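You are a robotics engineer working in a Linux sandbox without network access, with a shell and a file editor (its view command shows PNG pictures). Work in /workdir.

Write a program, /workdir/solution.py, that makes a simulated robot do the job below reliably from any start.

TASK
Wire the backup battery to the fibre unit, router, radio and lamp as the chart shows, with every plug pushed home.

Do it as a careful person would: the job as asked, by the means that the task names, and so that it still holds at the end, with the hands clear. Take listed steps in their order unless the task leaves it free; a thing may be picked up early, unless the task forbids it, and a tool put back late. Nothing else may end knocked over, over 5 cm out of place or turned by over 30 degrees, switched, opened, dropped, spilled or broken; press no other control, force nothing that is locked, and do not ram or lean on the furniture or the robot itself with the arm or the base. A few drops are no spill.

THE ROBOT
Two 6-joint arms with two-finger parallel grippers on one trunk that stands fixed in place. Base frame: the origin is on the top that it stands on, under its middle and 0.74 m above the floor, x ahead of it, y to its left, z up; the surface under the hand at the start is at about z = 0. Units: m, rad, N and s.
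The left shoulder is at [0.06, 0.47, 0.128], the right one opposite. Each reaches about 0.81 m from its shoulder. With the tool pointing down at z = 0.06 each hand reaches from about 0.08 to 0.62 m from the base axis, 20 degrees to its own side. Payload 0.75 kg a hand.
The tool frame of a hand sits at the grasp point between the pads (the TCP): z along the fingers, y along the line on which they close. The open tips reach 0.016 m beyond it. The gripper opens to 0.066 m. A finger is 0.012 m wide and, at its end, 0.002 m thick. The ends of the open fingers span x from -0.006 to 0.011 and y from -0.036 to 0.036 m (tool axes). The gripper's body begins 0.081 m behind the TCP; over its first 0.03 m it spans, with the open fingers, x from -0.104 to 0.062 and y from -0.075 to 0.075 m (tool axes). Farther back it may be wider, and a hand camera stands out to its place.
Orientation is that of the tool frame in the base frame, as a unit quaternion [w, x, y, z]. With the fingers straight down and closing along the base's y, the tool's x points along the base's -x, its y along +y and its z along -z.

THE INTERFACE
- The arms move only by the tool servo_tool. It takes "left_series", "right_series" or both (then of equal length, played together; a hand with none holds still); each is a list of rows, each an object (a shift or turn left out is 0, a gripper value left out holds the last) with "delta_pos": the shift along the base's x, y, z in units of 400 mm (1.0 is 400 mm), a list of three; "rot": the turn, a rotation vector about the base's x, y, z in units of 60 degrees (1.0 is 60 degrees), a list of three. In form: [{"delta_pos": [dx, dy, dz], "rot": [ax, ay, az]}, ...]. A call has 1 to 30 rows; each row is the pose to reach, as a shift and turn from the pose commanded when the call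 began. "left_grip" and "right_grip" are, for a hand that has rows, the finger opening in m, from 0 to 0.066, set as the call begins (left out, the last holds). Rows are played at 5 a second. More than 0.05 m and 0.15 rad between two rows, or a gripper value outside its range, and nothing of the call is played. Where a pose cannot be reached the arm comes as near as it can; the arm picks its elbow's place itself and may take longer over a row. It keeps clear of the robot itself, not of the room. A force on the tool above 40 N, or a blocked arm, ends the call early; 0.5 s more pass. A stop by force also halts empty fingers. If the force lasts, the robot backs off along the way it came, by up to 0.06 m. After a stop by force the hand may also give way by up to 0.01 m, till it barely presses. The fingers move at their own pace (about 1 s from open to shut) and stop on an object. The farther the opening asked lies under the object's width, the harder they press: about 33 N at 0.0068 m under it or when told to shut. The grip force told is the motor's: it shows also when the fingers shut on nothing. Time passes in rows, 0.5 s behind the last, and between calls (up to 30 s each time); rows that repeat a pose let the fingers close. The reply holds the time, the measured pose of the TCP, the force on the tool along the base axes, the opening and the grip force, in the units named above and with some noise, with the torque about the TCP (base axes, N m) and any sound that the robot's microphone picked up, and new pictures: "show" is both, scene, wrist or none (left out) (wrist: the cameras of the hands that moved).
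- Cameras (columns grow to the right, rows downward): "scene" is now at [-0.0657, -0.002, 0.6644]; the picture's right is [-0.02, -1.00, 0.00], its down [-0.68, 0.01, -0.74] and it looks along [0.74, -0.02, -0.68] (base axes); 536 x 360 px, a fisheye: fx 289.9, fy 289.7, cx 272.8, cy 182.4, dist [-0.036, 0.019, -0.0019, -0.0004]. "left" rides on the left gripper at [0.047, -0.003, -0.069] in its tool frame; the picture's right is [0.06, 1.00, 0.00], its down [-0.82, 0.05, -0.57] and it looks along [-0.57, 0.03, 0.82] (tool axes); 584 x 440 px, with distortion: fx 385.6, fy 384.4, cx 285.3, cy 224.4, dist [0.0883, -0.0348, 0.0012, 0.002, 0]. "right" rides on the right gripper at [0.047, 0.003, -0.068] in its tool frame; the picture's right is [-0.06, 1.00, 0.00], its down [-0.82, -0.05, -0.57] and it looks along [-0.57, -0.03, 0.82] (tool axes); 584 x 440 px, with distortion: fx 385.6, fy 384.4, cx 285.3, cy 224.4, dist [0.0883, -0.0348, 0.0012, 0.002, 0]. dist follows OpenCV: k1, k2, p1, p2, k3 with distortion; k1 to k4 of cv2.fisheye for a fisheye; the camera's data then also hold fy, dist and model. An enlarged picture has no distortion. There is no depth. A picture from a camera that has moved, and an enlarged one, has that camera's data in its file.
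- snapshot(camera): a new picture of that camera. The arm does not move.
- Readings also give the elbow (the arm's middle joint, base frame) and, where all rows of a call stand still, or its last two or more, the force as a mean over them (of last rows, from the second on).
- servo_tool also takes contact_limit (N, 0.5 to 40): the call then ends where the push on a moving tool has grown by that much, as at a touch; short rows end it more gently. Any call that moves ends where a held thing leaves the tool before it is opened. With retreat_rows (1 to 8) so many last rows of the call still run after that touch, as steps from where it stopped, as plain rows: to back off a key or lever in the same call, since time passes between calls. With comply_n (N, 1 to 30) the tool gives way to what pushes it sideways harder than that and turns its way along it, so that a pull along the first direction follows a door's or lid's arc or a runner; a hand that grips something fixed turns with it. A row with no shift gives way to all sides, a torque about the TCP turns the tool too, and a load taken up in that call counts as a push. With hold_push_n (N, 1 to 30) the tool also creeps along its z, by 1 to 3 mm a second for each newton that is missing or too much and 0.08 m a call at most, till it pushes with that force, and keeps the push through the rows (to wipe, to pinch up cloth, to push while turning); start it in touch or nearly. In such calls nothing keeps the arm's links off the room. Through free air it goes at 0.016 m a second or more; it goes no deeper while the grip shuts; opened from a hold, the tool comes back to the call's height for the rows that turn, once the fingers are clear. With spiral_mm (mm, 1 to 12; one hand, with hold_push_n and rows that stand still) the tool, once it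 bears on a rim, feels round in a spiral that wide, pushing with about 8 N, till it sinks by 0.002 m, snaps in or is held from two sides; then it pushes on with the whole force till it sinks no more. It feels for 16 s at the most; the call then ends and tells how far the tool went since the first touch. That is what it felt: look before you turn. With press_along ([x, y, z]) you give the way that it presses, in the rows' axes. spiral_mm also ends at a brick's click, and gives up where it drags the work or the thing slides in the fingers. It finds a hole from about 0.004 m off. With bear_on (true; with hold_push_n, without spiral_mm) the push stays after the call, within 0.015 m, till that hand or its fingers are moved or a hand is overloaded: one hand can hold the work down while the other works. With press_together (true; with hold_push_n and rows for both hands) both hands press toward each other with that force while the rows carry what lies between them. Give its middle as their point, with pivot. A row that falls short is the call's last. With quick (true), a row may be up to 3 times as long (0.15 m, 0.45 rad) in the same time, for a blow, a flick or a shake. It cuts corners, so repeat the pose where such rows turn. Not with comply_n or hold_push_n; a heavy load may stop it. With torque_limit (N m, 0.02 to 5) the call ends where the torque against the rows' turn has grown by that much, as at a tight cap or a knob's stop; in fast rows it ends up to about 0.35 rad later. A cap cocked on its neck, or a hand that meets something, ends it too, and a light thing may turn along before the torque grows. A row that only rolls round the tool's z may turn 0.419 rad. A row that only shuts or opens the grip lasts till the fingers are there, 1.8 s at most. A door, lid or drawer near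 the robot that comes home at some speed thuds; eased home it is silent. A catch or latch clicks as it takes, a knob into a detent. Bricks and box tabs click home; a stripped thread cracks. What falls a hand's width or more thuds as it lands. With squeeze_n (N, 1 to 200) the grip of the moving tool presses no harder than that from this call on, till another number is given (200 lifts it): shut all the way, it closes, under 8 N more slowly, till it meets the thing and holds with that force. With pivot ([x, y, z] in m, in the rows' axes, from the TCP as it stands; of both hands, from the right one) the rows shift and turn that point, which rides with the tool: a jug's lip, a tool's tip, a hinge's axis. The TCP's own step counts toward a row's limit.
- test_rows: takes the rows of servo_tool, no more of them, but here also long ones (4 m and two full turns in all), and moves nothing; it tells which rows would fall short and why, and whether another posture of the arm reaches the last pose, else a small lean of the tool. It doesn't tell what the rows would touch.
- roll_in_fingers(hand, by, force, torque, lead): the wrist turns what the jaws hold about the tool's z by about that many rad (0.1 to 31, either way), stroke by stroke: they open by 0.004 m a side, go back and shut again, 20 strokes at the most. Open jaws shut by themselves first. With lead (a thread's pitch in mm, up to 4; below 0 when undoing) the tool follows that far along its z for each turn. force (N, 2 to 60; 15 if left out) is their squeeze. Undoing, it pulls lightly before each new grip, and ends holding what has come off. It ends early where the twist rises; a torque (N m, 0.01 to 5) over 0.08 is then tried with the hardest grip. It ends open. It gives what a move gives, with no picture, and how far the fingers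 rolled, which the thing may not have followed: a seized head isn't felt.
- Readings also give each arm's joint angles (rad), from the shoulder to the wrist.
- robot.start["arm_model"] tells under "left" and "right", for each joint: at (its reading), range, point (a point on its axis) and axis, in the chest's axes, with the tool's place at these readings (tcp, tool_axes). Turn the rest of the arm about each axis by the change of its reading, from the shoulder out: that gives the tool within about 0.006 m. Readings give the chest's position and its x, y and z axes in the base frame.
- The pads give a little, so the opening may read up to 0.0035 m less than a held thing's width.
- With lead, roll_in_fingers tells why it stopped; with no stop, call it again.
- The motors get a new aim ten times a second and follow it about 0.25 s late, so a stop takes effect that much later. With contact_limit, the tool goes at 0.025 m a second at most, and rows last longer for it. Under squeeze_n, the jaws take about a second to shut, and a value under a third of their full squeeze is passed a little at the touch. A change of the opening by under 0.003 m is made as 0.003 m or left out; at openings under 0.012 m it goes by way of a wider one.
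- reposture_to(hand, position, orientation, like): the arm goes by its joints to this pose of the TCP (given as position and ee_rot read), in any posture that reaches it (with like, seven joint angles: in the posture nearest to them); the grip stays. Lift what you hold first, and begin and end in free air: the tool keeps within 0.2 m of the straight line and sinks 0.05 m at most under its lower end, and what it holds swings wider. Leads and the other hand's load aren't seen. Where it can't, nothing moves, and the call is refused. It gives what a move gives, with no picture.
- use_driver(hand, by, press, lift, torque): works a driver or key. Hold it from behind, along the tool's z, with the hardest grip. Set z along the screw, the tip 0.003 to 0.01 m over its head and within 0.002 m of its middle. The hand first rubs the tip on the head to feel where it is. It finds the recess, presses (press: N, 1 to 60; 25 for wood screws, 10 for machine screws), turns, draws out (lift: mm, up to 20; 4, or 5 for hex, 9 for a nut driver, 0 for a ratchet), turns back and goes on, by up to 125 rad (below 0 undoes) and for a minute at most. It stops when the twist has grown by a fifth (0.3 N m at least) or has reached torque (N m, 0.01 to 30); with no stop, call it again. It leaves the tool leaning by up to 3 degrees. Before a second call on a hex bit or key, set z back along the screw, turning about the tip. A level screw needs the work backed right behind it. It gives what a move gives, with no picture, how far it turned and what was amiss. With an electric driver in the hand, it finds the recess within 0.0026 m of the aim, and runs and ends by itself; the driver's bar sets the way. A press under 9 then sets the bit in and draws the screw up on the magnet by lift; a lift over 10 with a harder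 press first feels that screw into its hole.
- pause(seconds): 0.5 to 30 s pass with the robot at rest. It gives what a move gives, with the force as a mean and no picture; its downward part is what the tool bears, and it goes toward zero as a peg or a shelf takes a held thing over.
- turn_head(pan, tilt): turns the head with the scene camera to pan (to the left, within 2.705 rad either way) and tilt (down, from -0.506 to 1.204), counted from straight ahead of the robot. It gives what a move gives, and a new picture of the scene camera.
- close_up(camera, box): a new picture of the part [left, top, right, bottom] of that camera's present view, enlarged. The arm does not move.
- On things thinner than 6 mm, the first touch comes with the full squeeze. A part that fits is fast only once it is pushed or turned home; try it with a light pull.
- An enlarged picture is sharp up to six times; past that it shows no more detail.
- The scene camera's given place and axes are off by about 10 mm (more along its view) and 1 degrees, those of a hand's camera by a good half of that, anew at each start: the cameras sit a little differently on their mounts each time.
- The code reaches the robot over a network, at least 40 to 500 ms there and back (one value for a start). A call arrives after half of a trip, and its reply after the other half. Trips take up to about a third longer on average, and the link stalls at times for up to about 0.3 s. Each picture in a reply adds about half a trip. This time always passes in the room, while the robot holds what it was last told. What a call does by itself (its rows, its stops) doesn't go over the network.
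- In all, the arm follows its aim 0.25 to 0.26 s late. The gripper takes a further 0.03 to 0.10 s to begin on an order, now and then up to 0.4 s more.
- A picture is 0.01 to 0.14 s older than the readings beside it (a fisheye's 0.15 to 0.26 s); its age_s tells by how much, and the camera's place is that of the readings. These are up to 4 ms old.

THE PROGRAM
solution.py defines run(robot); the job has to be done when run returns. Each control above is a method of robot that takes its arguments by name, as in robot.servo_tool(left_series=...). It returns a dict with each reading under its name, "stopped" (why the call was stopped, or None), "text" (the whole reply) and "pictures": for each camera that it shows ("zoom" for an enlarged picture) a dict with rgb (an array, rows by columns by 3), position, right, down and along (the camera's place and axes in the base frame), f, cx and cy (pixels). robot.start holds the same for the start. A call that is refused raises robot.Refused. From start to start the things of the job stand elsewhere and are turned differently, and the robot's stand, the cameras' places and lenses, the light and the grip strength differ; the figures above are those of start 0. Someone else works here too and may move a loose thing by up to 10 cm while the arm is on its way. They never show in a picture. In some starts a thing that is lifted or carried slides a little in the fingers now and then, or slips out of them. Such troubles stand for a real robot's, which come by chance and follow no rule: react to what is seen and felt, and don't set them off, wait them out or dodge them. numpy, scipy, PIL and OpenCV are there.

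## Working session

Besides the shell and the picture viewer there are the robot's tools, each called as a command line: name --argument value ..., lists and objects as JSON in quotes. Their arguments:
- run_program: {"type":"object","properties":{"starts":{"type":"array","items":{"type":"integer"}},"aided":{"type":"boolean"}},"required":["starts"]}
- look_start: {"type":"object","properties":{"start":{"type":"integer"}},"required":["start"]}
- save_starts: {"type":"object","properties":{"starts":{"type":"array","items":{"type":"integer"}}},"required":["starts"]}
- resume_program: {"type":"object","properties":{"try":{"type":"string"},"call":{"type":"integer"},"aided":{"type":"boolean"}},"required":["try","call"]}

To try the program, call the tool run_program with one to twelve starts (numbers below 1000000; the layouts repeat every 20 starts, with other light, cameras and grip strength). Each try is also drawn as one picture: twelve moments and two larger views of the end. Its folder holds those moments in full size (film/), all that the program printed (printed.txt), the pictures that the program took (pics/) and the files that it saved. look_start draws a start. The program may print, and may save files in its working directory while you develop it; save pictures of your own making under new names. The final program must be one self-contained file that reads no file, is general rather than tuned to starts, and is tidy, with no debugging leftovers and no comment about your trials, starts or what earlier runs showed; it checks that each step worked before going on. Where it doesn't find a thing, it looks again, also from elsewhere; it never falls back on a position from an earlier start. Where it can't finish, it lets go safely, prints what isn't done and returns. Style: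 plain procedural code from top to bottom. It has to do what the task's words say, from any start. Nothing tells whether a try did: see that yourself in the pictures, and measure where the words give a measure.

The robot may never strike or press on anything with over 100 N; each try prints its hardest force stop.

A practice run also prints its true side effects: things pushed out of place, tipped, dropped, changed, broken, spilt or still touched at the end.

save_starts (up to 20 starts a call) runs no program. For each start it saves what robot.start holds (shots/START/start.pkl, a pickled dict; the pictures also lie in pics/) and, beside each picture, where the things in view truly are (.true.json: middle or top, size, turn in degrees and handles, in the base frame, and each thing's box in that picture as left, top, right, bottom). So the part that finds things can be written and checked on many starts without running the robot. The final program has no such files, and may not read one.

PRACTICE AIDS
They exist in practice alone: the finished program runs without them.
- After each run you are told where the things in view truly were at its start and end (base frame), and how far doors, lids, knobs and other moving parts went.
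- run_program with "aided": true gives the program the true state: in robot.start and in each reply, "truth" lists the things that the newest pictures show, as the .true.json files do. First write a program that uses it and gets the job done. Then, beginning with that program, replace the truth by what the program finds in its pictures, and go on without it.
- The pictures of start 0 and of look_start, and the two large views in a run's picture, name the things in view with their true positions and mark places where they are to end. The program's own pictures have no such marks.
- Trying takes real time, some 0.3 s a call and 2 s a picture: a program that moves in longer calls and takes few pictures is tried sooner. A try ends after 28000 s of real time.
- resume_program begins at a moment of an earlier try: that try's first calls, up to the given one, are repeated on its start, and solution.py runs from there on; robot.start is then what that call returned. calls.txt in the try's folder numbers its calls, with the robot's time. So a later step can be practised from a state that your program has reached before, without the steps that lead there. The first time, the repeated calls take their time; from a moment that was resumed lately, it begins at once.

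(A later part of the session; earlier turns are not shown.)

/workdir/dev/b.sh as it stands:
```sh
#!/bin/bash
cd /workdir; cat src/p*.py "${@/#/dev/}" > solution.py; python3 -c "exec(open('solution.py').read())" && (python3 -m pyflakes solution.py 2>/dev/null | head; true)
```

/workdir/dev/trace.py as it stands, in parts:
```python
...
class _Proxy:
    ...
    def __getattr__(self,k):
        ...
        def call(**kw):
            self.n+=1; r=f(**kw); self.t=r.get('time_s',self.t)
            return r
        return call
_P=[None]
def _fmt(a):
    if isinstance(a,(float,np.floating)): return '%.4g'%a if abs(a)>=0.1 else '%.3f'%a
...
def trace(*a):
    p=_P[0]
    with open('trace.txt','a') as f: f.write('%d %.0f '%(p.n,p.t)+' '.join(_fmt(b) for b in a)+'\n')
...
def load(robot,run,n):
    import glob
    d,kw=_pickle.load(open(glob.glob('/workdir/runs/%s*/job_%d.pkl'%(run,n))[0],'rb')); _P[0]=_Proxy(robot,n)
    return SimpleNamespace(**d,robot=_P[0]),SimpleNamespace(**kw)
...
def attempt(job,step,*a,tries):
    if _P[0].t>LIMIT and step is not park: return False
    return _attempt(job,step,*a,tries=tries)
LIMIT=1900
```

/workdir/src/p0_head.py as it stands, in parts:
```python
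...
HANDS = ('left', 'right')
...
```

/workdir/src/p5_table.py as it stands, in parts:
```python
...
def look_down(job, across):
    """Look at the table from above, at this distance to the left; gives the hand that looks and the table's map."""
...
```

View /workdir/view/m1.png

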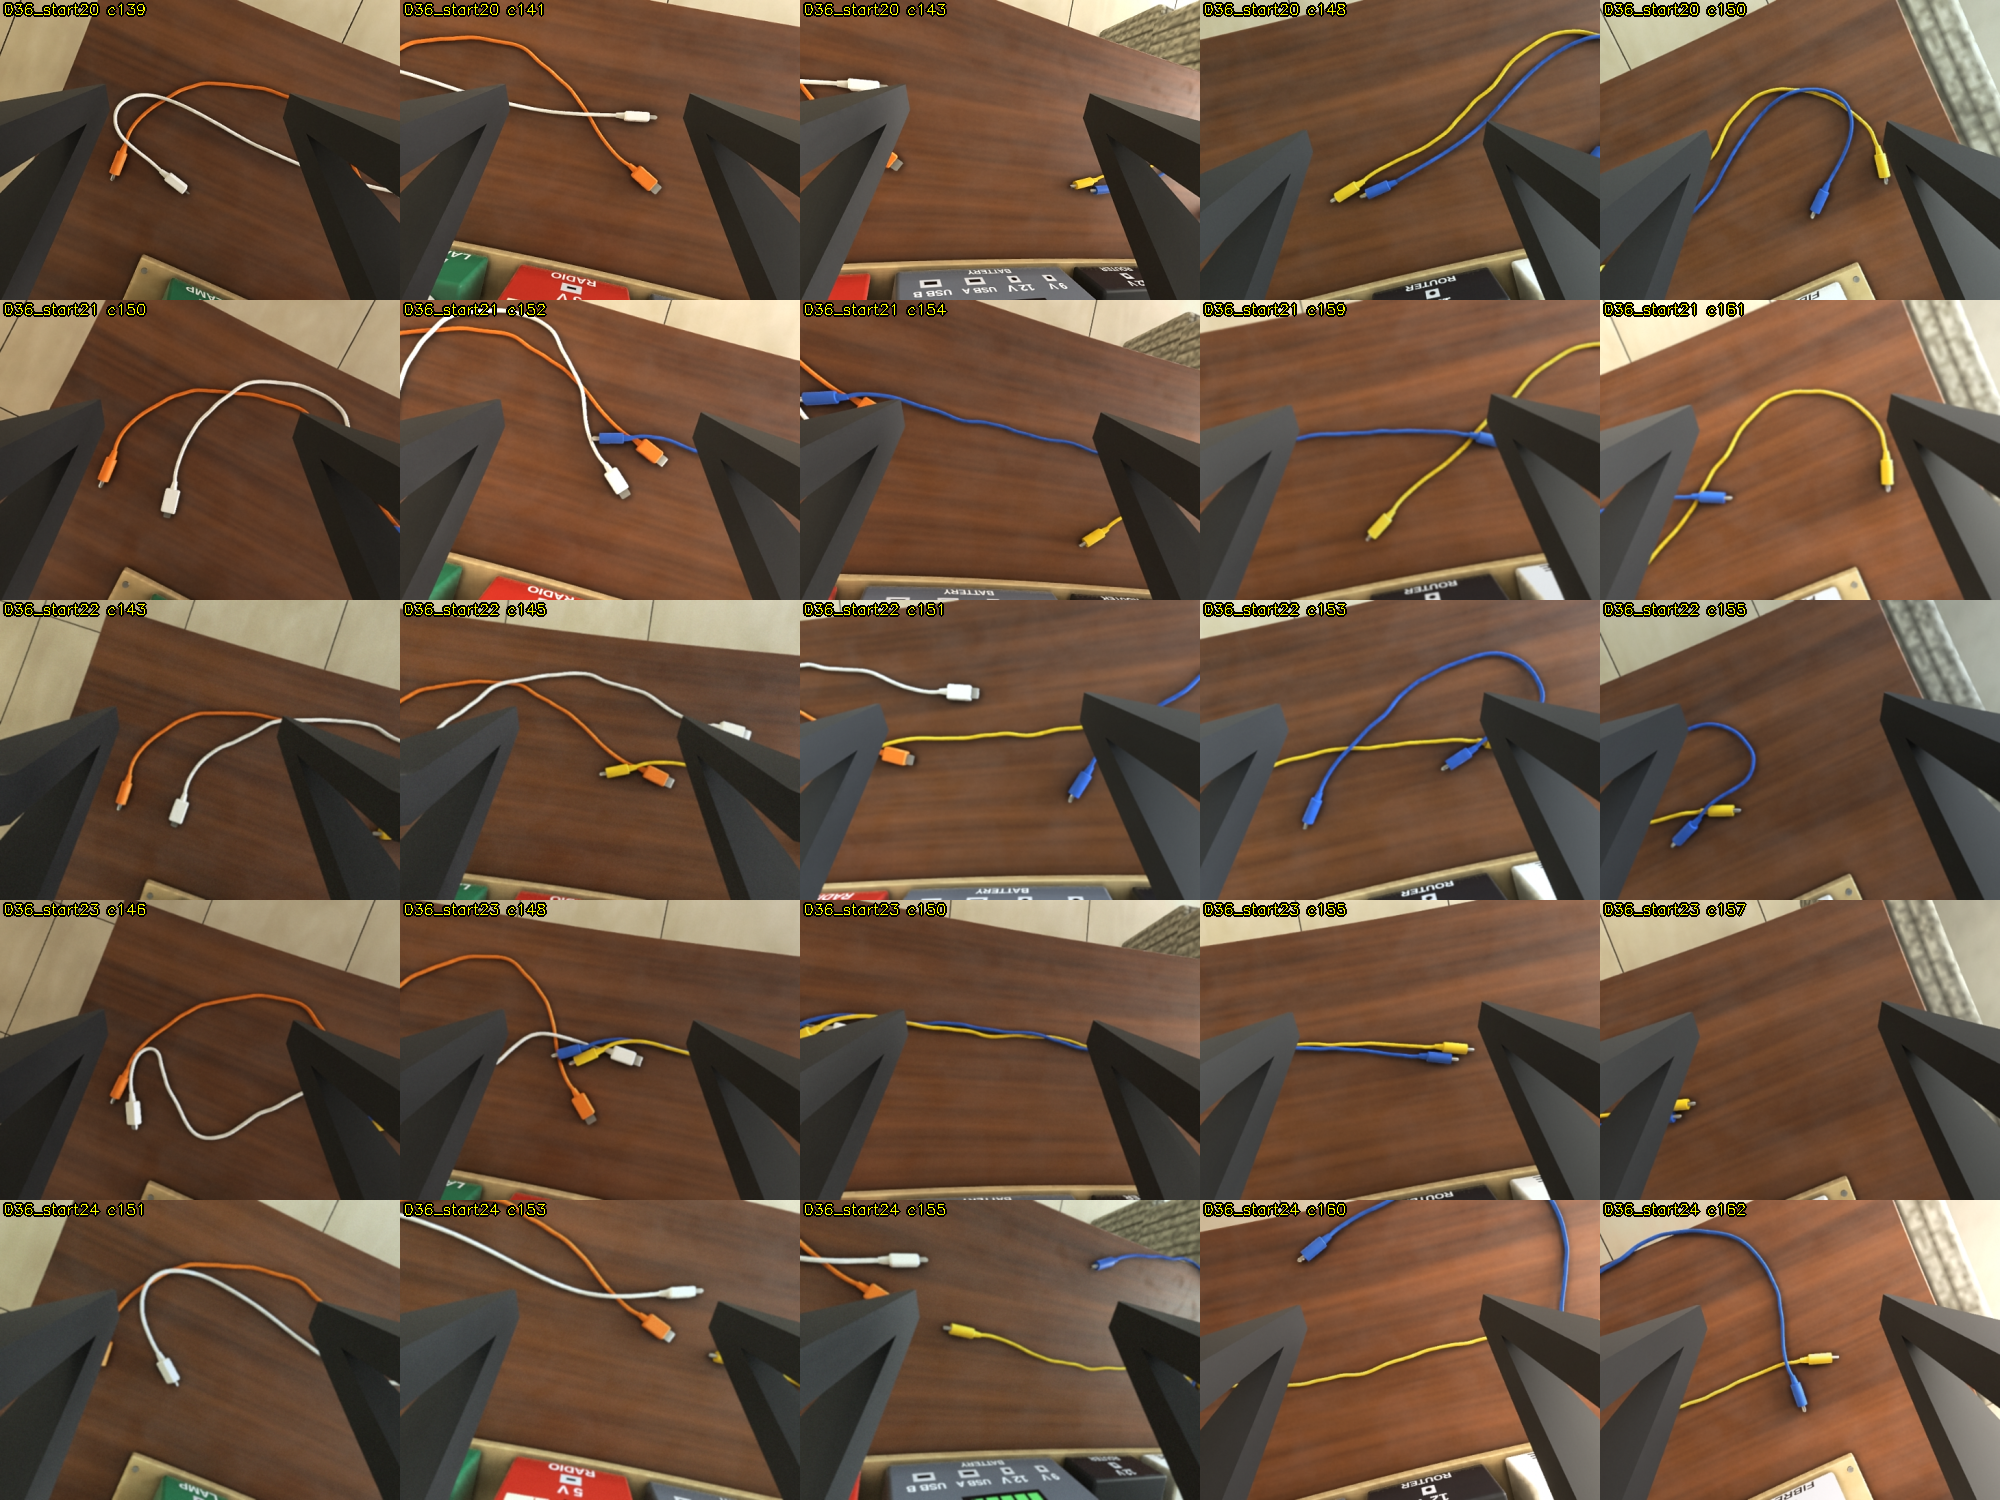

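View /workdir/view/m2.png

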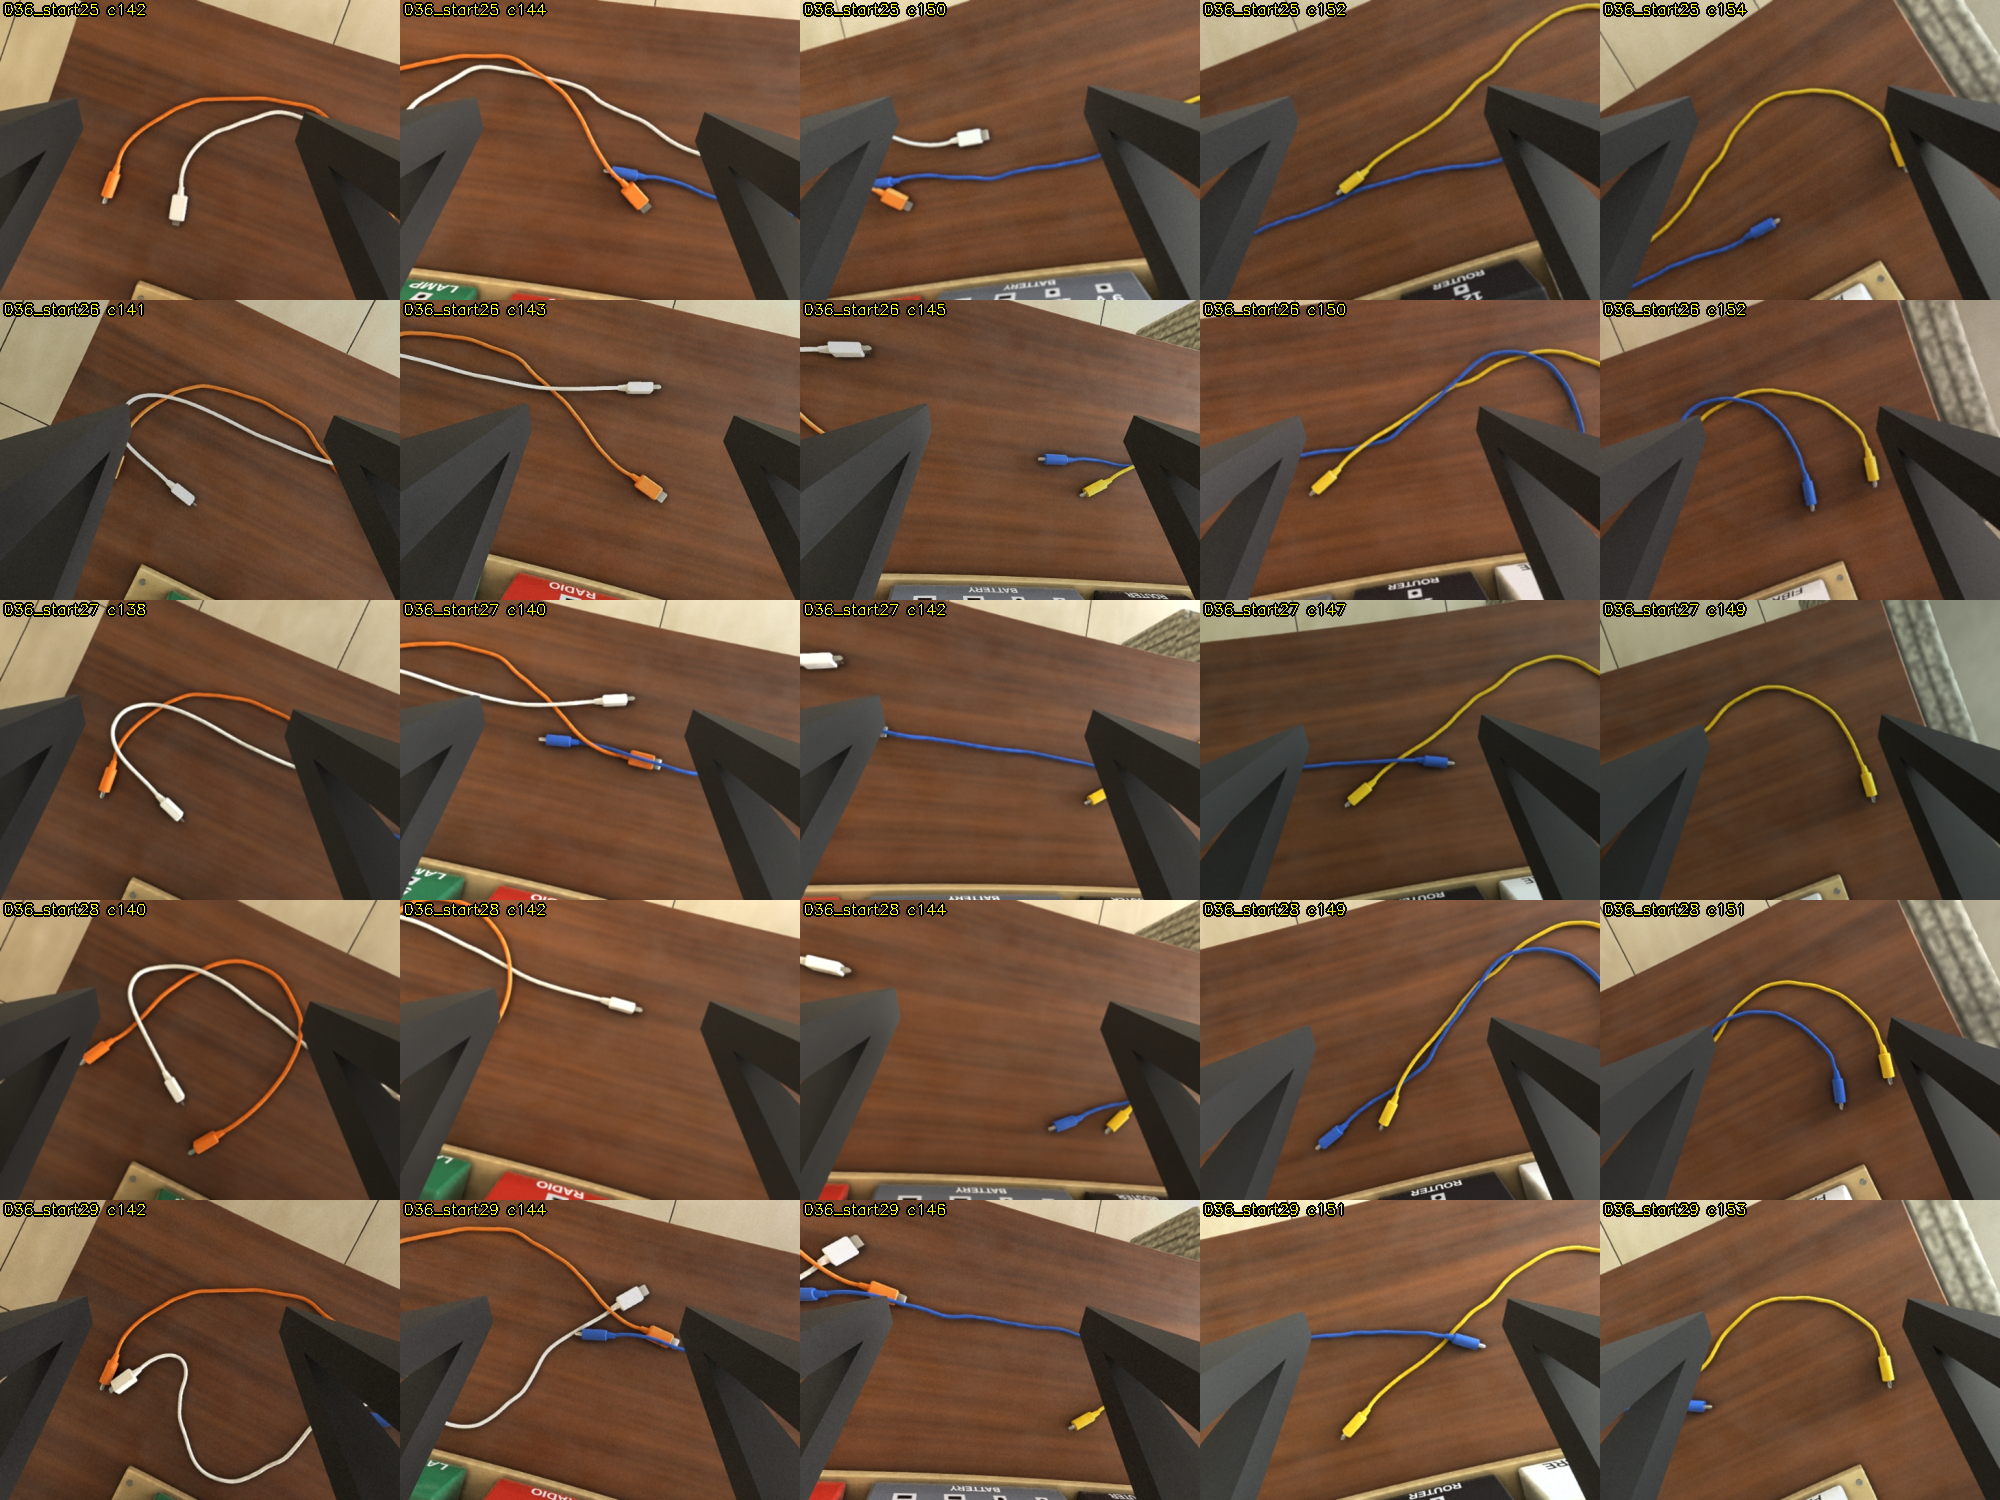

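```bash
cd /workdir && ls runs/036_start20/*.pkl runs/036_start26/*.pkl; diff <(sed -n '/^def draw_aside/,/^def connect/p' src_035/p9_main.py) <(sed -n '/^def draw_aside/,/^def connect/p' src/p9_main.py); sed -n '/^def shift_plug/,$p' src_035/p7_pick.py; tail -20 runs/036_start20/calls.txt | cut -c1-150; cat shots/0/pics/*scene.true.json | head -60
```

```text
runs/036_start20/job_135.pkl
runs/036_start20/job_38.pkl
runs/036_start26/job_137.pkl
runs/036_start26/job_39.pkl
1,4c1,7
< def draw_aside(job, device, ahead):
<     """Draw a lead by its device end to that side of the table, which brings its other end before the battery."""
<     side = np.sign(device.across)
<     wanted = placed([ahead, 0.5 * side, 0], job.board.place, job.board.axes)
---
> def draw_aside(job, device):
>     """Draw a lead by its device end to that side of the table, which brings its other end clear of the far side's leads."""
>     side, port = np.sign(device.across), job.sockets[device.mate]
>     across, height = DRAWS[device.name]
>     far = placed([0.2, 0.6 * side, height], job.board.place, job.board.axes)
>     if SIDE[port.stances[0].hand] != side:
>         far = placed([0.2, 0.54 * side, 0.085], job.board.place, job.board.axes)
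7,8c10,12
<     if abs(plug.place[1] - wanted[1]) > 0.05:
<         device.lies = shift_plug(job, plug, free_spots(job, plug, wanted), 0.0)
---
>     spots = free_spots(job, plug, placed([0.09, across * side, 0], job.board.place, job.board.axes))
>     device.lies = shift_plug(job, plug, spots, wrap(180 + 10 * side - bearing_of(plug.axes)), far)
>     port.lies = job.board.place[1] + 0.1 * side
15,16c19,20
<     bearing, shoulder, spots = 180 + 22 * side, SHOULDER * [1, side, 0], free_spots(job, plug, socket.place + 0.12 * X)
<     # The lead may draw the plug off its spot, and turn it back.
---
>     shoulder, spots = SHOULDER * [1, side, 0], free_spots(job, plug, socket.place + 0.11 * X)
>     # The lead may draw the plug off its spot, and turn it back; so each time it is turned farther.
18c22
<                                           for turned in (180, bearing))]
---
>                                           for turned in (180, 180 + 22 * side))]
20c24,26
<     socket.lies = shift_plug(job, plug, good + nearer, wrap(bearing - bearing_of(plug.axes)))
---
>     turn_by = wrap(180 + 35 * side - bearing_of(plug.axes)) + 25 * side * (socket.lays % 3)
>     socket.lays += 1
>     socket.lies = shift_plug(job, plug, good + nearer, turn_by)
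def shift_plug(job, plug, spots, turn_by):
    """Lay a plug down at one of the spots, turned; gives how far to the left it then lies."""
    grip, laid, put = plan_shift(job, plug, spots, turn_by)
    trace('shift', plug.place, bearing_of(plug.axes), 'to', laid.place, bearing_of(laid.axes), vars(put))
    pick_up(job, plug, grip, (0.0, PUSH_GRIP, 0.004, -0.009, 0.008))
    hand, (place, axes) = grip.hand, grip_pose(laid, put, 0.0)
    # A flat plug that stood on its edge is held by its faces; let go at a slant, it falls flat.
    for roll in np.roll((45, -45), job.changes) if plug.kind != 'round' and opening(job, hand) < 0.013 else ():
        tipped, tipped_axes = grip_pose(laid, SimpleNamespace(**{**vars(put), 'roll': roll}), 0.0)
        if feasible(job, hand, tipped + Z * 0.009, tipped_axes):
            place, axes = tipped + Z * 0.009, tipped_axes
    travel(job, hand, place + Z * 0.02, axes, heights=CARRY_HEIGHTS, pace=0.02)
    move(job, hand, (place + Z * 0.002, axes), pace=0.006)
    let_go(job, hand, opening(job, hand) + 0.016)
    return laid.place[1]


135 290.4 s reposture_to
136 295.6 s servo_tool
137 300.8 s servo_tool
138 302.4 s servo_tool
139 302.7 s snapshot
140 305.7 s servo_tool
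141 305.9 s snapshot
142 308.8 s servo_tool
143 308.9 s snapshot
144 314.3 s servo_tool
145 316.2 s servo_tool
146 317.1 s reposture_to
147 321.5 s servo_tool
148 321.7 s snapshot
149 324.8 s servo_tool
150 325.0 s snapshot
151 326.9 s servo_tool
152 327.8 s reposture_to
153 332.9 s servo_tool
154 333.9 s reposture_to
{"time_s": 0.0, "things": [{"name": "yellow lead", "centre": [0.447, -0.094, 0.003], "corners": [[0.481, 0.127, 0.006], [0.481, 0.127, 0.006], [0.39, -0.312, 0.006], [0.39, -0.312, 0.006]], "top_z": 0.006, "box": [231, 220, 380, 246]}, {"name": "yellow round plug", "centre": [0.478, 0.149, 0.006], "size": [0.012, 0.012, 0.048], "yaw": 7.0, "tilt": 90, "foot_top_z": [0.0, 0.013], "box": [214, 220, 231, 226]}, {"name": "yellow round plug", "centre": [0.386, -0.333, 0.006], "size": [0.012, 0.012, 0.048], "yaw": 170.0, "tilt": 90, "foot_top_z": [0.0, 0.013], "box": [379, 240, 395, 247]}, {"name": "blue lead", "centre": [0.4, -0.004, 0.004], "corners": [[0.418, -0.227, 0.006], [0.408, 0.22, 0.006], [0.408, 0.22, 0.006], [0.418, -0.227, 0.006]], "top_z": 0.008, "box": [196, 237, 351, 247]}, {"name": "blue round plug", "centre": [0.407, 0.242, 0.006], "size": [0.012, 0.012, 0.048], "yaw": 3.0, "tilt": 90, "foot_top_z": [-0.001, 0.013], "box": [181, 239, 197, 245]}, {"name": "blue round plug", "centre": [0.424, -0.248, 0.006], "size": [0.012, 0.012, 0.048], "yaw": -162.0, "tilt": 89, "foot_top_z": [-0.001, 0.014], "box": [351, 232, 364, 238]}, {"name": "white lead", "centre": [0.516, -0.017, 0.003], "corners": [[0.545, 0.206, 0.005], [0.545, 0.206, 0.005], [0.488, -0.239, 0.005], [0.488, -0.239, 0.005]], "top_z": 0.005, "box": [208, 206, 350, 220]}, {"name": "white flat plug", "centre": [0.485, -0.26, 0.005], "size": [0.017, 0.01, 0.047], "yaw": 173.0, "tilt": 90,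 "foot_top_z": [0.0, 0.011], "box": [350, 215, 364, 222]}, {"name": "white small flat plug", "centre": [0.548, 0.226, 0.005], "size": [0.017, 0.01, 0.044], "yaw": -7.0, "tilt": 90, "foot_top_z": [0.0, 0.011], "box": [197, 203, 208, 210]}, {"name": "orange lead", "centre": [0.457, 0.096, 0.003], "corners": [[0.493, 0.314, 0.006], [0.493, 0.314, 0.006], [0.388, -0.109, 0.005], [0.388, -0.109, 0.005]], "top_z": 0.006, "box": [172, 218, 312, 247]}, {"name": "orange flat plug", "centre": [0.377, -0.128, 0.005], "size": [0.017, 0.01, 0.047], "yaw": 148.0, "tilt": 90, "foot_top_z": [0.0, 0.011]}]}
```

```bash
cd /workdir && python3 - <<'E'
s=open('dev/trace.py').read()
s=s.replace("self.t=r.get('time_s',self.t)\n","self.t=r.get('time_s',self.t)\n            if r.get('truth'):\n                with open('truth.txt','a') as f: f.write('%d '%self.n+'; '.join('%s %s y%d t%d h%d'%(t['name'].replace(' plug',''),t['centre'],t['yaw'],t['tilt'],1000*(t['foot_top_z'][1]-t['foot_top_z'][0])) for t in r['truth'] if 'plug' in t['name'])+'\\n')\n")
s=s.replace('LIMIT=1900','LIMIT=3500')
open('dev/trace.py','w').write(s)
E
cat > dev/driver.py <<'E'
def run(robot):
    job, _ = load(robot, '036_start20', 135)
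    job.slant = 50
    attempt(job, connect, job.sockets['USB A'], tries=5)
    look_down(job, job.board.place[1] + 0.42)
    attempt(job, connect, job.sockets['radio'], tries=5)
    for hand in HANDS:
        attempt(job, park, hand, tries=1)
E
bash dev/b.sh trace.py driver.py
```

```text
(no output)
```

resume_program --try "036_start20" --call 135 --aided true

```text
start 20: the program crashed; ended at 291 s after 0 calls; force stops 0; side effects: bk white lead b is still touched; picture: runs/037_start20/film.png
truly, at the start (base frame, m): yellow lead middle [0.447, -0.094, 0.003]; yellow round plug middle [0.478, 0.149, 0.006], turned 7.0 degrees; yellow round plug middle [0.386, -0.333, 0.006], turned 170.0 degrees; blue lead middle [0.4, -0.004, 0.004]; blue round plug middle [0.407, 0.242, 0.006], turned 3.0 degrees; blue round plug middle [0.424, -0.248, 0.006], turned -162.0 degrees; white lead middle [0.516, -0.017, 0.003]; white flat plug middle [0.485, -0.26, 0.005], turned 173.0 degrees; white small flat plug middle [0.548, 0.226, 0.005], turned -7.0 degrees; orange lead middle [0.457, 0.096, 0.003]; orange flat plug middle [0.377, -0.128, 0.005], turned 148.0 degrees; orange round plug middle [0.499, 0.335, 0.006], turned -14.0 degrees
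truly, at the end (base frame, m): yellow lead middle [0.501, -0.376, 0.003]; yellow round plug middle [0.437, -0.155, 0.006], turned 18.0 degrees; blue lead middle [0.486, -0.398, 0.005]; blue round plug middle [0.43, -0.191, 0.006], turned 9.0 degrees; blue round plug middle [0.408, -0.44, 0.006], turned -141.0 degrees; white lead middle [0.493, 0.367, 0.017]; white flat plug middle [0.527, 0.15, 0.005], turned 10.0 degrees; white small flat plug middle [0.414, 0.397, 0.049], turned 133.0 degrees; orange lead middle [0.52, 0.329, 0.003]; orange flat plug middle [0.444, 0.123, 0.005], turned 150.0 degrees; orange round plug middle [0.413, 0.477, 0.006], turned 96.0 degrees
Traceback (most recent call last):
  File "solution.py", line 1519, in run
    attempt(job, connect, job.sockets['USB A'], tries=5)
    ~~~~~~~^^^^^^^^^^^^^^^^^^^^^^^^^^^^^^^^^^^^^^^^^^^^^
  File "solution.py", line 1514, in attempt
    return _attempt(job,step,*a,tries=tries)
  File "solution.py", line 1371, in attempt
    if step(job, *arguments):
       ~~~~^^^^^^^^^^^^^^^^^
  File "solution.py", line 1428, in connect
    plug = find_plug(job, socket, 1.2)
  File "solution.py", line 670, in find_plug
    hand, table = look_down(job, across)
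                  ~~~~~~~~~^^^^^^^^^^^^^
  File "solution.py", line 657, in look_down
    travel(job, hand, *pose, grip=0.066)
    ~~~~~~^^^^^^^^^^^^^^^^^^^^^^^^^^^^^^
  File "solution.py", line 519, in travel
    move(job, hand, *poses, pace=pace, grip=grip)
    ~~~~^^^^^^^^^^^^^^^^^^^^^^^^^^^^^^^^^^^^^^^^^
  File "solution.py", line 208, in move
    play(job, hand, aims + aims[-1:] * 2, grip)
    ~~~~^^^^^^^^^^^^^^^^^^^^^^^^^^^^^^^^^^^^^^^
  File "solution.py", line 176, in play
    job.reading = job.robot.servo_tool(**order)
                  ~~~~~~~~~~~~~~~~~~~~^^^^^^^^^
  File "solution.py", line 1484, in call
    self.n+=1; r=f(**kw); self.t=r.get('time_s',self.t)
                 ^
UnboundLocalError: cannot access local variable 'f' where it is not associated with a value
```

```bash
cd /workdir && sed -i "s/with open('truth.txt','a') as f: f.write/with open('truth.txt','a') as g: g.write/" dev/trace.py && grep -n "truth" dev/trace.py | cut -c1-120 && bash dev/b.sh trace.py driver.py
```

```text
10:            if r.get('truth'):
11:                with open('truth.txt','a') as g: g.write('%d '%self.n+'; '.join('%s %s y%d t%d h%d'%(t['name'].replac
```

resume_program --try "036_start20" --call 135 --aided true

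```text
start 20: the program ran to its end; ended at 817 s after 242 calls; force stops 0; side effects: none; picture: runs/038_start20/film.png
truly, at the start (base frame, m): yellow lead middle [0.447, -0.094, 0.003]; yellow round plug middle [0.478, 0.149, 0.006], turned 7.0 degrees; yellow round plug middle [0.386, -0.333, 0.006], turned 170.0 degrees; blue lead middle [0.4, -0.004, 0.004]; blue round plug middle [0.407, 0.242, 0.006], turned 3.0 degrees; blue round plug middle [0.424, -0.248, 0.006], turned -162.0 degrees; white lead middle [0.516, -0.017, 0.003]; white flat plug middle [0.485, -0.26, 0.005], turned 173.0 degrees; white small flat plug middle [0.548, 0.226, 0.005], turned -7.0 degrees; orange lead middle [0.457, 0.096, 0.003]; orange flat plug middle [0.377, -0.128, 0.005], turned 148.0 degrees; orange round plug middle [0.499, 0.335, 0.006], turned -14.0 degrees
truly, at the end (base frame, m): yellow lead middle [0.501, -0.376, 0.003]; yellow round plug middle [0.437, -0.155, 0.006], turned 18.0 degrees; blue lead middle [0.486, -0.398, 0.005]; blue round plug middle [0.43, -0.191, 0.006], turned 9.0 degrees; blue round plug middle [0.408, -0.44, 0.006], turned -141.0 degrees; white lead middle [0.418, 0.272, 0.005]; white flat plug middle [0.392, 0.103, 0.005], turned 7.0 degrees; white small flat plug middle [0.433, 0.216, 0.009], turned 130.0 degrees; orange lead middle [0.521, 0.324, 0.003]; orange flat plug middle [0.443, 0.121, 0.005], turned 144.0 degrees; orange round plug middle [0.413, 0.483, 0.006], turned 91.0 degrees
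```

```bash
cd /workdir && grep -vE " sight | hole|recognise| look | held " runs/038_start20/trace.txt | cut -c1-200; echo; grep -o "^[0-9]* \|white [a-z ]*\[[^;]*" runs/038_start20/truth.txt | tr '\n' ' ' | sed 's/ \([0-9]*\)  /\n\1 /g' | grep white | awk '{k=$0; sub(/^[0-9]* /,"",k); if(k!=p) print; p=k}' | head -90
```

```text
135 290 == connect USB A 290.4
145 312 shift [0.5184 0.1343 0.013] -82.45 to [0.3981 0.081 0.005] -145 {'hand': 'left', 'facing': 0, 'pitch': 0, 'roll': 0}
149 322 pick white flat {'hand': 'left', 'facing': 0, 'pitch': 0, 'roll': 0} [0.515 0.1403 0.015] -81.29 0.000 [0 0] [0 0]
154 331  down [0.076 0.8571 1.698] 0.025
156 336 tip over [0.3981 0.081 0.005] {'hand': 'left', 'facing': 0, 'pitch': 0, 'roll': 0}
156 336  trail [0.5243 0.1698 0.075] [0.4014 0.084 0.025]
162 350 == connect USB A 349.7
168 362 shift [0.4062 0.076 0.013] -141.1 to [0.3981 0.1264 0.005] -120 {'hand': 'left', 'facing': 0, 'pitch': -10, 'roll': 0}
172 371 pick white flat {'hand': 'left', 'facing': 0, 'pitch': 0, 'roll': 0} [0.4016 0.081 0.008] -140.4 0.000 [0 0] [0 0]
177 380  down [1.701 -1.278 -2.127] 0.027
179 384 tip over [0.3981 0.1264 0.005] {'hand': 'left', 'facing': 0, 'pitch': -10, 'roll': 0}
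179 384  trail [0.4762 0.2616 0.075] [0.4012 0.1317 0.025]
185 398 == connect USB A 398.4
192 417 shift [0.4043 0.1181 0.009] -119.3 to [0.3981 0.081 0.005] -95 {'hand': 'left', 'facing': 0, 'pitch': -10, 'roll': 0}
196 426 pick white flat {'hand': 'left', 'facing': 0, 'pitch': -10, 'roll': 0} [0.4011 0.1241 0.007] -118.3 0.000 [0 0] [0 0]
201 435  down [-0.764 0.8945 1.768] 0.019
203 440 tip over [0.3981 0.081 0.005] {'hand': 'left', 'facing': 0, 'pitch': -10, 'roll': 0}
203 440  trail [0.4117 0.2369 0.075] [0.3987 0.087 0.025]
209 453 == connect USB A 452.6
215 468 shift [0.4017 0.074 0.010] -100.3 to [0.3981 0.081 0.005] -145 {'hand': 'left', 'facing': 0, 'pitch': 0, 'roll': 0}
219 478 pick white flat {'hand': 'left', 'facing': 0, 'pitch': 0, 'roll': -10} [0.3979 0.079 0.007] -99.3 0.000 [0 0] [0 0]
224 487  down [0.2363 0.2313 0.969] 0.018
226 491 tip over [0.3981 0.081 0.005] {'hand': 'left', 'facing': 0, 'pitch': 0, 'roll': 0}
226 491  trail [0.5243 0.1698 0.075] [0.4014 0.084 0.025]
232 505 == connect USB A 505.3
238 518 shift [0.4045 0.073 0.011] -136.1 to [0.3981 0.1264 0.005] -120 {'hand': 'left', 'facing': 180, 'pitch': 10, 'roll': 0}
241 522 pick white flat {'hand': 'left', 'facing': 180, 'pitch': 0, 'roll': 0} [0.4015 0.078 0.010] -135.4 0.000 [0 0] [0 0]
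246 530  down [-1.012 1.226 -3.815] 0.026
248 534 tip over [0.3981 0.1264 0.005] {'hand': 'left', 'facing': 180, 'pitch': 10, 'roll': 0}
248 534  trail [0.4722 0.2548 0.077] [0.3972 0.1249 0.027]
256 552 == connect radio 552.3
261 560 shift [0.4142 0.4067 0.011] -136.1 to [0.4281 0.1895 0.005] -145 {'hand': 'left', 'facing': 0, 'pitch': 0, 'roll': 0}
266 574 pick white small {'hand': 'left', 'facing': 0, 'pitch': 0, 'roll': 0} [0.4086 0.4114 0.010] -135.6 0.000 [0 0] [0 0]
271 583  down [-0.2684 0.2323 -0.8135] 0.027
273 587 tip over [0.4281 0.1895 0.005] {'hand': 'left', 'facing': 0, 'pitch': 0, 'roll': 0}
273 587  trail [0.5543 0.2778 0.075] [0.4314 0.1918 0.025]
279 602 == connect radio 601.8
285 614 shift [0.4497 0.177 0.018] 168.1 to [0.3981 0.1595 0.005] -120 {'hand': 'left', 'facing': 0, 'pitch': -10, 'roll': 0}
289 621 pick white small {'hand': 'left', 'facing': 0, 'pitch': 0, 'roll': 0} [0.4454 0.183 0.015] 169.2 0.000 [0 0] [0 0]
294 630  down [0.6422 -0.7574 0.6896] 0.028
296 635 tip over [0.3981 0.1595 0.005] {'hand': 'left', 'facing': 0, 'pitch': -10, 'roll': 0}
296 635  trail [0.4762 0.2946 0.075] [0.4012 0.1647 0.025]
302 650 == connect radio 650
309 668 shift [0.4083 0.1608 0.009] -129.8 to [0.4281 0.1745 0.005] -95 {'hand': 'left', 'facing': 0, 'pitch': 0, 'roll': 0}
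313 677 pick white small {'hand': 'left', 'facing': 0, 'pitch': 0, 'roll': 0} [0.4042 0.1661 0.008] -129.1 0.000 [0 0] [0 0]
318 686  down [0.080 0.3685 1.231] 0.026
320 690 tip over [0.4281 0.1745 0.005] {'hand': 'left', 'facing': 0, 'pitch': 0, 'roll': 0}
320 690  trail [0.4416 0.3279 0.075] [0.4285 0.1785 0.025]
326 704 == connect radio 703.9
332 717 shift [0.435 0.1754 0.010] -107.2 to [0.4281 0.1745 0.005] -145 {'hand': 'left', 'facing': 0, 'pitch': 0, 'roll': 0}
336 727 pick white small {'hand': 'left', 'facing': 0, 'pitch': 0, 'roll': 0} [0.4311 0.1805 0.013] -106.3 0.000 [0 0] [0 0]
341 736  down [1.596 0.5908 1.514] 0.024
343 741 tip over [0.4281 0.1745 0.005] {'hand': 'left', 'facing': 0, 'pitch': 0, 'roll': 0}
343 741  trail [0.5543 0.2628 0.075] [0.4314 0.1768 0.025]
349 754 == connect radio 754.4
355 768 shift [0.4431 0.1743 0.010] -154 to [0.4281 0.2045 0.005] -120 {'hand': 'left', 'facing': 0, 'pitch': 0, 'roll': 0}
359 778 pick white small {'hand': 'left', 'facing': 0, 'pitch': 0, 'roll': 0} [0.4394 0.18 0.009] -153.2 0.000 [0 0] [0 0]
364 787  down [0.9369 0.3243 0.9337] 0.026
366 791 tip over [0.4281 0.2045 0.005] {'hand': 'left', 'facing': 0, 'pitch': 0, 'roll': 0}
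366 791  trail [0.5051 0.3379 0.075] [0.4301 0.208 0.025]

136  white flat [0.513, 0.148, 0.009] y-35 t90 h17 white small flat [0.417, 0.405, 0.009] y23 t90 h17
137 white flat [0.513, 0.148, 0.009] y-35 t90 h17 white small flat [0.417, 0.405, 0.009] y23 t90 h17
155 white flat [0.513, 0.148, 0.009] y9 t90 h18 white small flat [0.417, 0.405, 0.009] y22 t90 h17
156 white flat [0.515, 0.146, 0.048] y14 t90 h18 white small flat [0.417, 0.405, 0.009] y11 t90 h17
157 white flat [0.524, 0.174, 0.063] y22 t95 h22 white small flat [0.414, 0.403, 0.009] y58 t90 h17
158 white flat [0.402, 0.09, 0.031] y18 t95 h21 white small flat [0.418, 0.401, 0.009] y-122 t90 h17
159 white flat [0.402, 0.089, 0.017] y17 t95 h20 white small flat [0.418, 0.401, 0.009] y-118 t90 h17
160 white flat [0.402, 0.088, 0.009] y-141 t88 h19 white small flat [0.418, 0.401, 0.009] y-120 t90 h17
178 white flat [0.403, 0.087, 0.009] y-105 t88 h19 white small flat [0.418, 0.401, 0.009] y-120 t90 h17
179 white flat [0.405, 0.089, 0.047] y-111 t88 h19 white small flat [0.418, 0.401, 0.009] y-124 t90 h17
180 white flat [0.476, 0.261, 0.059] y56 t102 h26 white small flat [0.42, 0.404, 0.009] y146 t90 h17
181 white flat [0.401, 0.131, 0.025] y54 t102 h26 white small flat [0.417, 0.405, 0.009] y-48 t90 h17
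182 white flat [0.401, 0.131, 0.011] y55 t102 h26 white small flat [0.417, 0.405, 0.009] y-49 t90 h17
183 white flat [0.4, 0.13, 0.009] y-97 t90 h17 white small flat [0.416, 0.405, 0.009] y-50 t90 h17
202 white flat [0.4, 0.13, 0.009] y-29 t90 h17 white small flat [0.416, 0.405, 0.009] y-49 t90 h17
203 white flat [0.402, 0.129, 0.047] y-30 t90 h17 white small flat [0.416, 0.405, 0.009] y-56 t90 h17
204 white flat [0.411, 0.234, 0.067] y3 t90 h17 white small flat [0.417, 0.408, 0.009] y-128 t90 h17
205 white flat [0.401, 0.087, 0.031] y-24 t89 h18 white small flat [0.409, 0.409, 0.009] y-94 t90 h17
206 white flat [0.4, 0.088, 0.018] y-23 t89 h18 white small flat [0.409, 0.409, 0.009] y-95 t90 h17
207 white flat [0.398, 0.086, 0.009] y-61 t90 h17 white small flat [0.409, 0.409, 0.009] y-94 t90 h17
225 white flat [0.399, 0.086, 0.01] y-9 t90 h19 white small flat [0.409, 0.409, 0.009] y-90 t90 h17
226 white flat [0.399, 0.084, 0.046] y-9 t90 h19 white small flat [0.408, 0.409, 0.009] y-96 t90 h17
227 white flat [0.523, 0.173, 0.066] y-5 t93 h19 white small flat [0.406, 0.411, 0.009] y-48 t90 h17
228 white flat [0.401, 0.087, 0.032] y17 t96 h21 white small flat [0.408, 0.41, 0.009] y-116 t90 h17
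229 white flat [0.401, 0.087, 0.019] y15 t95 h22 white small flat [0.408, 0.41, 0.009] y-114 t90 h17
230 white flat [0.401, 0.086, 0.009] y-136 t87 h19 white small flat [0.408, 0.41, 0.009] y-116 t90 h17
247 white flat [0.402, 0.084, 0.009] y-123 t87 h19 white small flat [0.408, 0.41, 0.009] y-116 t90 h17
248 white flat [0.402, 0.085, 0.04] y-123 t87 h19 white small flat [0.408, 0.41, 0.009] y-119 t90 h17
249 white flat [0.471, 0.255, 0.057] y59 t104 h27 white small flat [0.411, 0.413, 0.009] y129 t90 h17
250 white flat [0.396, 0.127, 0.023] y58 t103 h26 white small flat [0.407, 0.414, 0.009] y-58 t90 h17
251 white flat [0.397, 0.126, 0.011] y59 t103 h27 white small flat [0.407, 0.414, 0.009] y-58 t90 h17
252 white flat [0.396, 0.126, 0.009] y-91 t90 h17 white small flat [0.407, 0.414, 0.009] y-59 t90 h17
272 white flat [0.396, 0.126, 0.009] y-90 t90 h17 white small flat [0.408, 0.413, 0.009] y8 t90 h17
273 white flat [0.396, 0.126, 0.009] y-51 t90 h17 white small flat [0.408, 0.412, 0.048] y-30 t90 h17
274 white flat [0.408, 0.118, 0.005] y-23 t90 h11 white small flat [0.551, 0.28, 0.057] y-143 t93 h19
275 white flat [0.408, 0.118, 0.005] y-23 t90 h11 white small flat [0.43, 0.195, 0.023] y-153 t92 h19
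276 white flat [0.408, 0.118, 0.006] y-22 t94 h13 white small flat [0.429, 0.193, 0.012] y-148 t92 h19
277 white flat [0.408, 0.118, 0.006] y-24 t94 h13 white small flat [0.446, 0.188, 0.012] y27 t96 h22
278 white flat [0.408, 0.118, 0.006] y-24 t94 h13 white small flat [0.446, 0.188, 0.011] y-1 t96 h20
295 white flat [0.408, 0.118, 0.006] y-24 t95 h15 white small flat [0.446, 0.187, 0.011] y-9 t96 h22
296 white flat [0.407, 0.118, 0.005] y-23 t90 h11 white small flat [0.447, 0.187, 0.048] y-11 t96 h22
297 white flat [0.406, 0.116, 0.005] y-11 t90 h11 white small flat [0.473, 0.294, 0.06] y54 t102 h25
298 white flat [0.407, 0.11, 0.005] y27 t90 h11 white small flat [0.401, 0.165, 0.025] y52 t102 h27
299 white flat [0.407, 0.11, 0.005] y28 t90 h11 white small flat [0.399, 0.166, 0.012] y51 t102 h26
300 white flat [0.407, 0.11, 0.005] y30 t90 h11 white small flat [0.404, 0.174, 0.009] y130 t90 h17
319 white flat [0.407, 0.11, 0.005] y30 t90 h11 white small flat [0.405, 0.174, 0.009] y70 t90 h17
320 white flat [0.407, 0.11, 0.005] y30 t90 h11 white small flat [0.405, 0.172, 0.046] y92 t90 h17
321 white flat [0.405, 0.109, 0.005] y24 t90 h11 white small flat [0.441, 0.33, 0.057] y60 t91 h18
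322 white flat [0.405, 0.108, 0.005] y30 t90 h11 white small flat [0.43, 0.182, 0.023] y15 t90 h17
323 white flat [0.405, 0.108, 0.005] y30 t90 h11 white small flat [0.429, 0.182, 0.01] y9 t90 h18
324 white flat [0.405, 0.107, 0.005] y32 t90 h11 white small flat [0.43, 0.189, 0.009] y153 t90 h17
342 white flat [0.405, 0.107, 0.005] y32 t90 h11 white small flat [0.431, 0.189, 0.009] y-16 t90 h17
343 white flat [0.405, 0.107, 0.005] y34 t90 h11 white small flat [0.432, 0.188, 0.048] y-2 t90 h17
344 white flat [0.394, 0.107, 0.005] y-18 t90 h11 white small flat [0.554, 0.269, 0.059] y32 t92 h18
345 white flat [0.393, 0.105, 0.005] y-5 t90 h11 white small flat [0.433, 0.182, 0.028] y22 t92 h18
346 white flat [0.393, 0.105, 0.005] y-5 t90 h11 white small flat [0.433, 0.183, 0.014] y17 t92 h19
347 white flat [0.393, 0.105, 0.005] y-4 t90 h11 white small flat [0.44, 0.187, 0.009] y104 t90 h17
365 white flat [0.393, 0.105, 0.005] y-4 t90 h11 white small flat [0.44, 0.186, 0.009] y114 t90 h17
366 white flat [0.393, 0.105, 0.005] y-3 t90 h11 white small flat [0.442, 0.186, 0.046] y130 t90 h17
367 white flat [0.392, 0.106, 0.005] y-9 t90 h11 white small flat [0.504, 0.341, 0.059] y48 t92 h19
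368 white flat [0.392, 0.103, 0.005] y6 t90 h11 white small flat [0.431, 0.212, 0.023] y28 t91 h18
369 white flat [0.392, 0.103, 0.005] y7 t90 h11 white small flat [0.431, 0.213, 0.011] y23 t91 h18
370 white flat [0.392, 0.103, 0.005] y7 t90 h11 white small flat [0.433, 0.216, 0.009] y130 t90 h17
377 white flat [0.392, 0.103, 0.005] y7 t90 h11 white small flat [0.433, 0.216, 0.009] y130 t90 h17 
```

```bash
cd /workdir && head -3 runs/038_start20/calls.txt; tail -8 runs/038_start20/calls.txt; ls runs/038_start20/*.pkl; cat > dev/driver.py <<'E'
def run(robot):
    job, _ = load(robot, '038_start20', 349)
    job.sockets['USB A'].lays = 0
    attempt(job, connect, job.sockets['USB A'], tries=5)
    for hand in HANDS:
        attempt(job, park, hand, tries=1)
E
bash dev/b.sh trace.py driver.py
```

```text
1 2.6 s reposture_to
2 5.3 s reposture_to
3 10.1 s servo_tool
370 802.1 s servo_tool
371 804.0 s servo_tool
372 805.0 s reposture_to
373 810.2 s servo_tool
374 812.9 s servo_tool
375 813.9 s reposture_to
376 815.6 s servo_tool
377 816.5 s reposture_to
runs/038_start20/job_135.pkl
runs/038_start20/job_162.pkl
runs/038_start20/job_185.pkl
runs/038_start20/job_209.pkl
runs/038_start20/job_232.pkl
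runs/038_start20/job_256.pkl
runs/038_start20/job_279.pkl
runs/038_start20/job_302.pkl
runs/038_start20/job_326.pkl
runs/038_start20/job_349.pkl
```

resume_program --try "038_start20" --call 349 --aided true

```text
start 20: the program ran to its end; ended at 896 s after 64 calls; force stops 0; side effects: none; picture: runs/039_start20/film.png
truly, at the start (base frame, m): yellow lead middle [0.447, -0.094, 0.003]; yellow round plug middle [0.478, 0.149, 0.006], turned 7.0 degrees; yellow round plug middle [0.386, -0.333, 0.006], turned 170.0 degrees; blue lead middle [0.4, -0.004, 0.004]; blue round plug middle [0.407, 0.242, 0.006], turned 3.0 degrees; blue round plug middle [0.424, -0.248, 0.006], turned -162.0 degrees; white lead middle [0.516, -0.017, 0.003]; white flat plug middle [0.485, -0.26, 0.005], turned 173.0 degrees; white small flat plug middle [0.548, 0.226, 0.005], turned -7.0 degrees; orange lead middle [0.457, 0.096, 0.003]; orange flat plug middle [0.377, -0.128, 0.005], turned 148.0 degrees; orange round plug middle [0.499, 0.335, 0.006], turned -14.0 degrees
truly, at the end (base frame, m): yellow lead middle [0.501, -0.376, 0.003]; yellow round plug middle [0.437, -0.155, 0.006], turned 18.0 degrees; blue lead middle [0.486, -0.398, 0.005]; blue round plug middle [0.43, -0.191, 0.006], turned 9.0 degrees; blue round plug middle [0.408, -0.44, 0.006], turned -141.0 degrees; white lead middle [0.503, 0.208, 0.009]; white flat plug middle [0.399, 0.079, 0.011], turned -42.0 degrees; white small flat plug middle [0.449, 0.192, 0.009], turned 90.0 degrees; orange lead middle [0.521, 0.324, 0.003]; orange flat plug middle [0.443, 0.121, 0.005], turned 143.0 degrees; orange round plug middle [0.413, 0.483, 0.006], turned 90.0 degrees
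Setback: the white plug cannot be taken this way
Setback: the white plug cannot be taken this way
Setback: the white plug lies out of reach
Setback: the white plug cannot be taken this way
```

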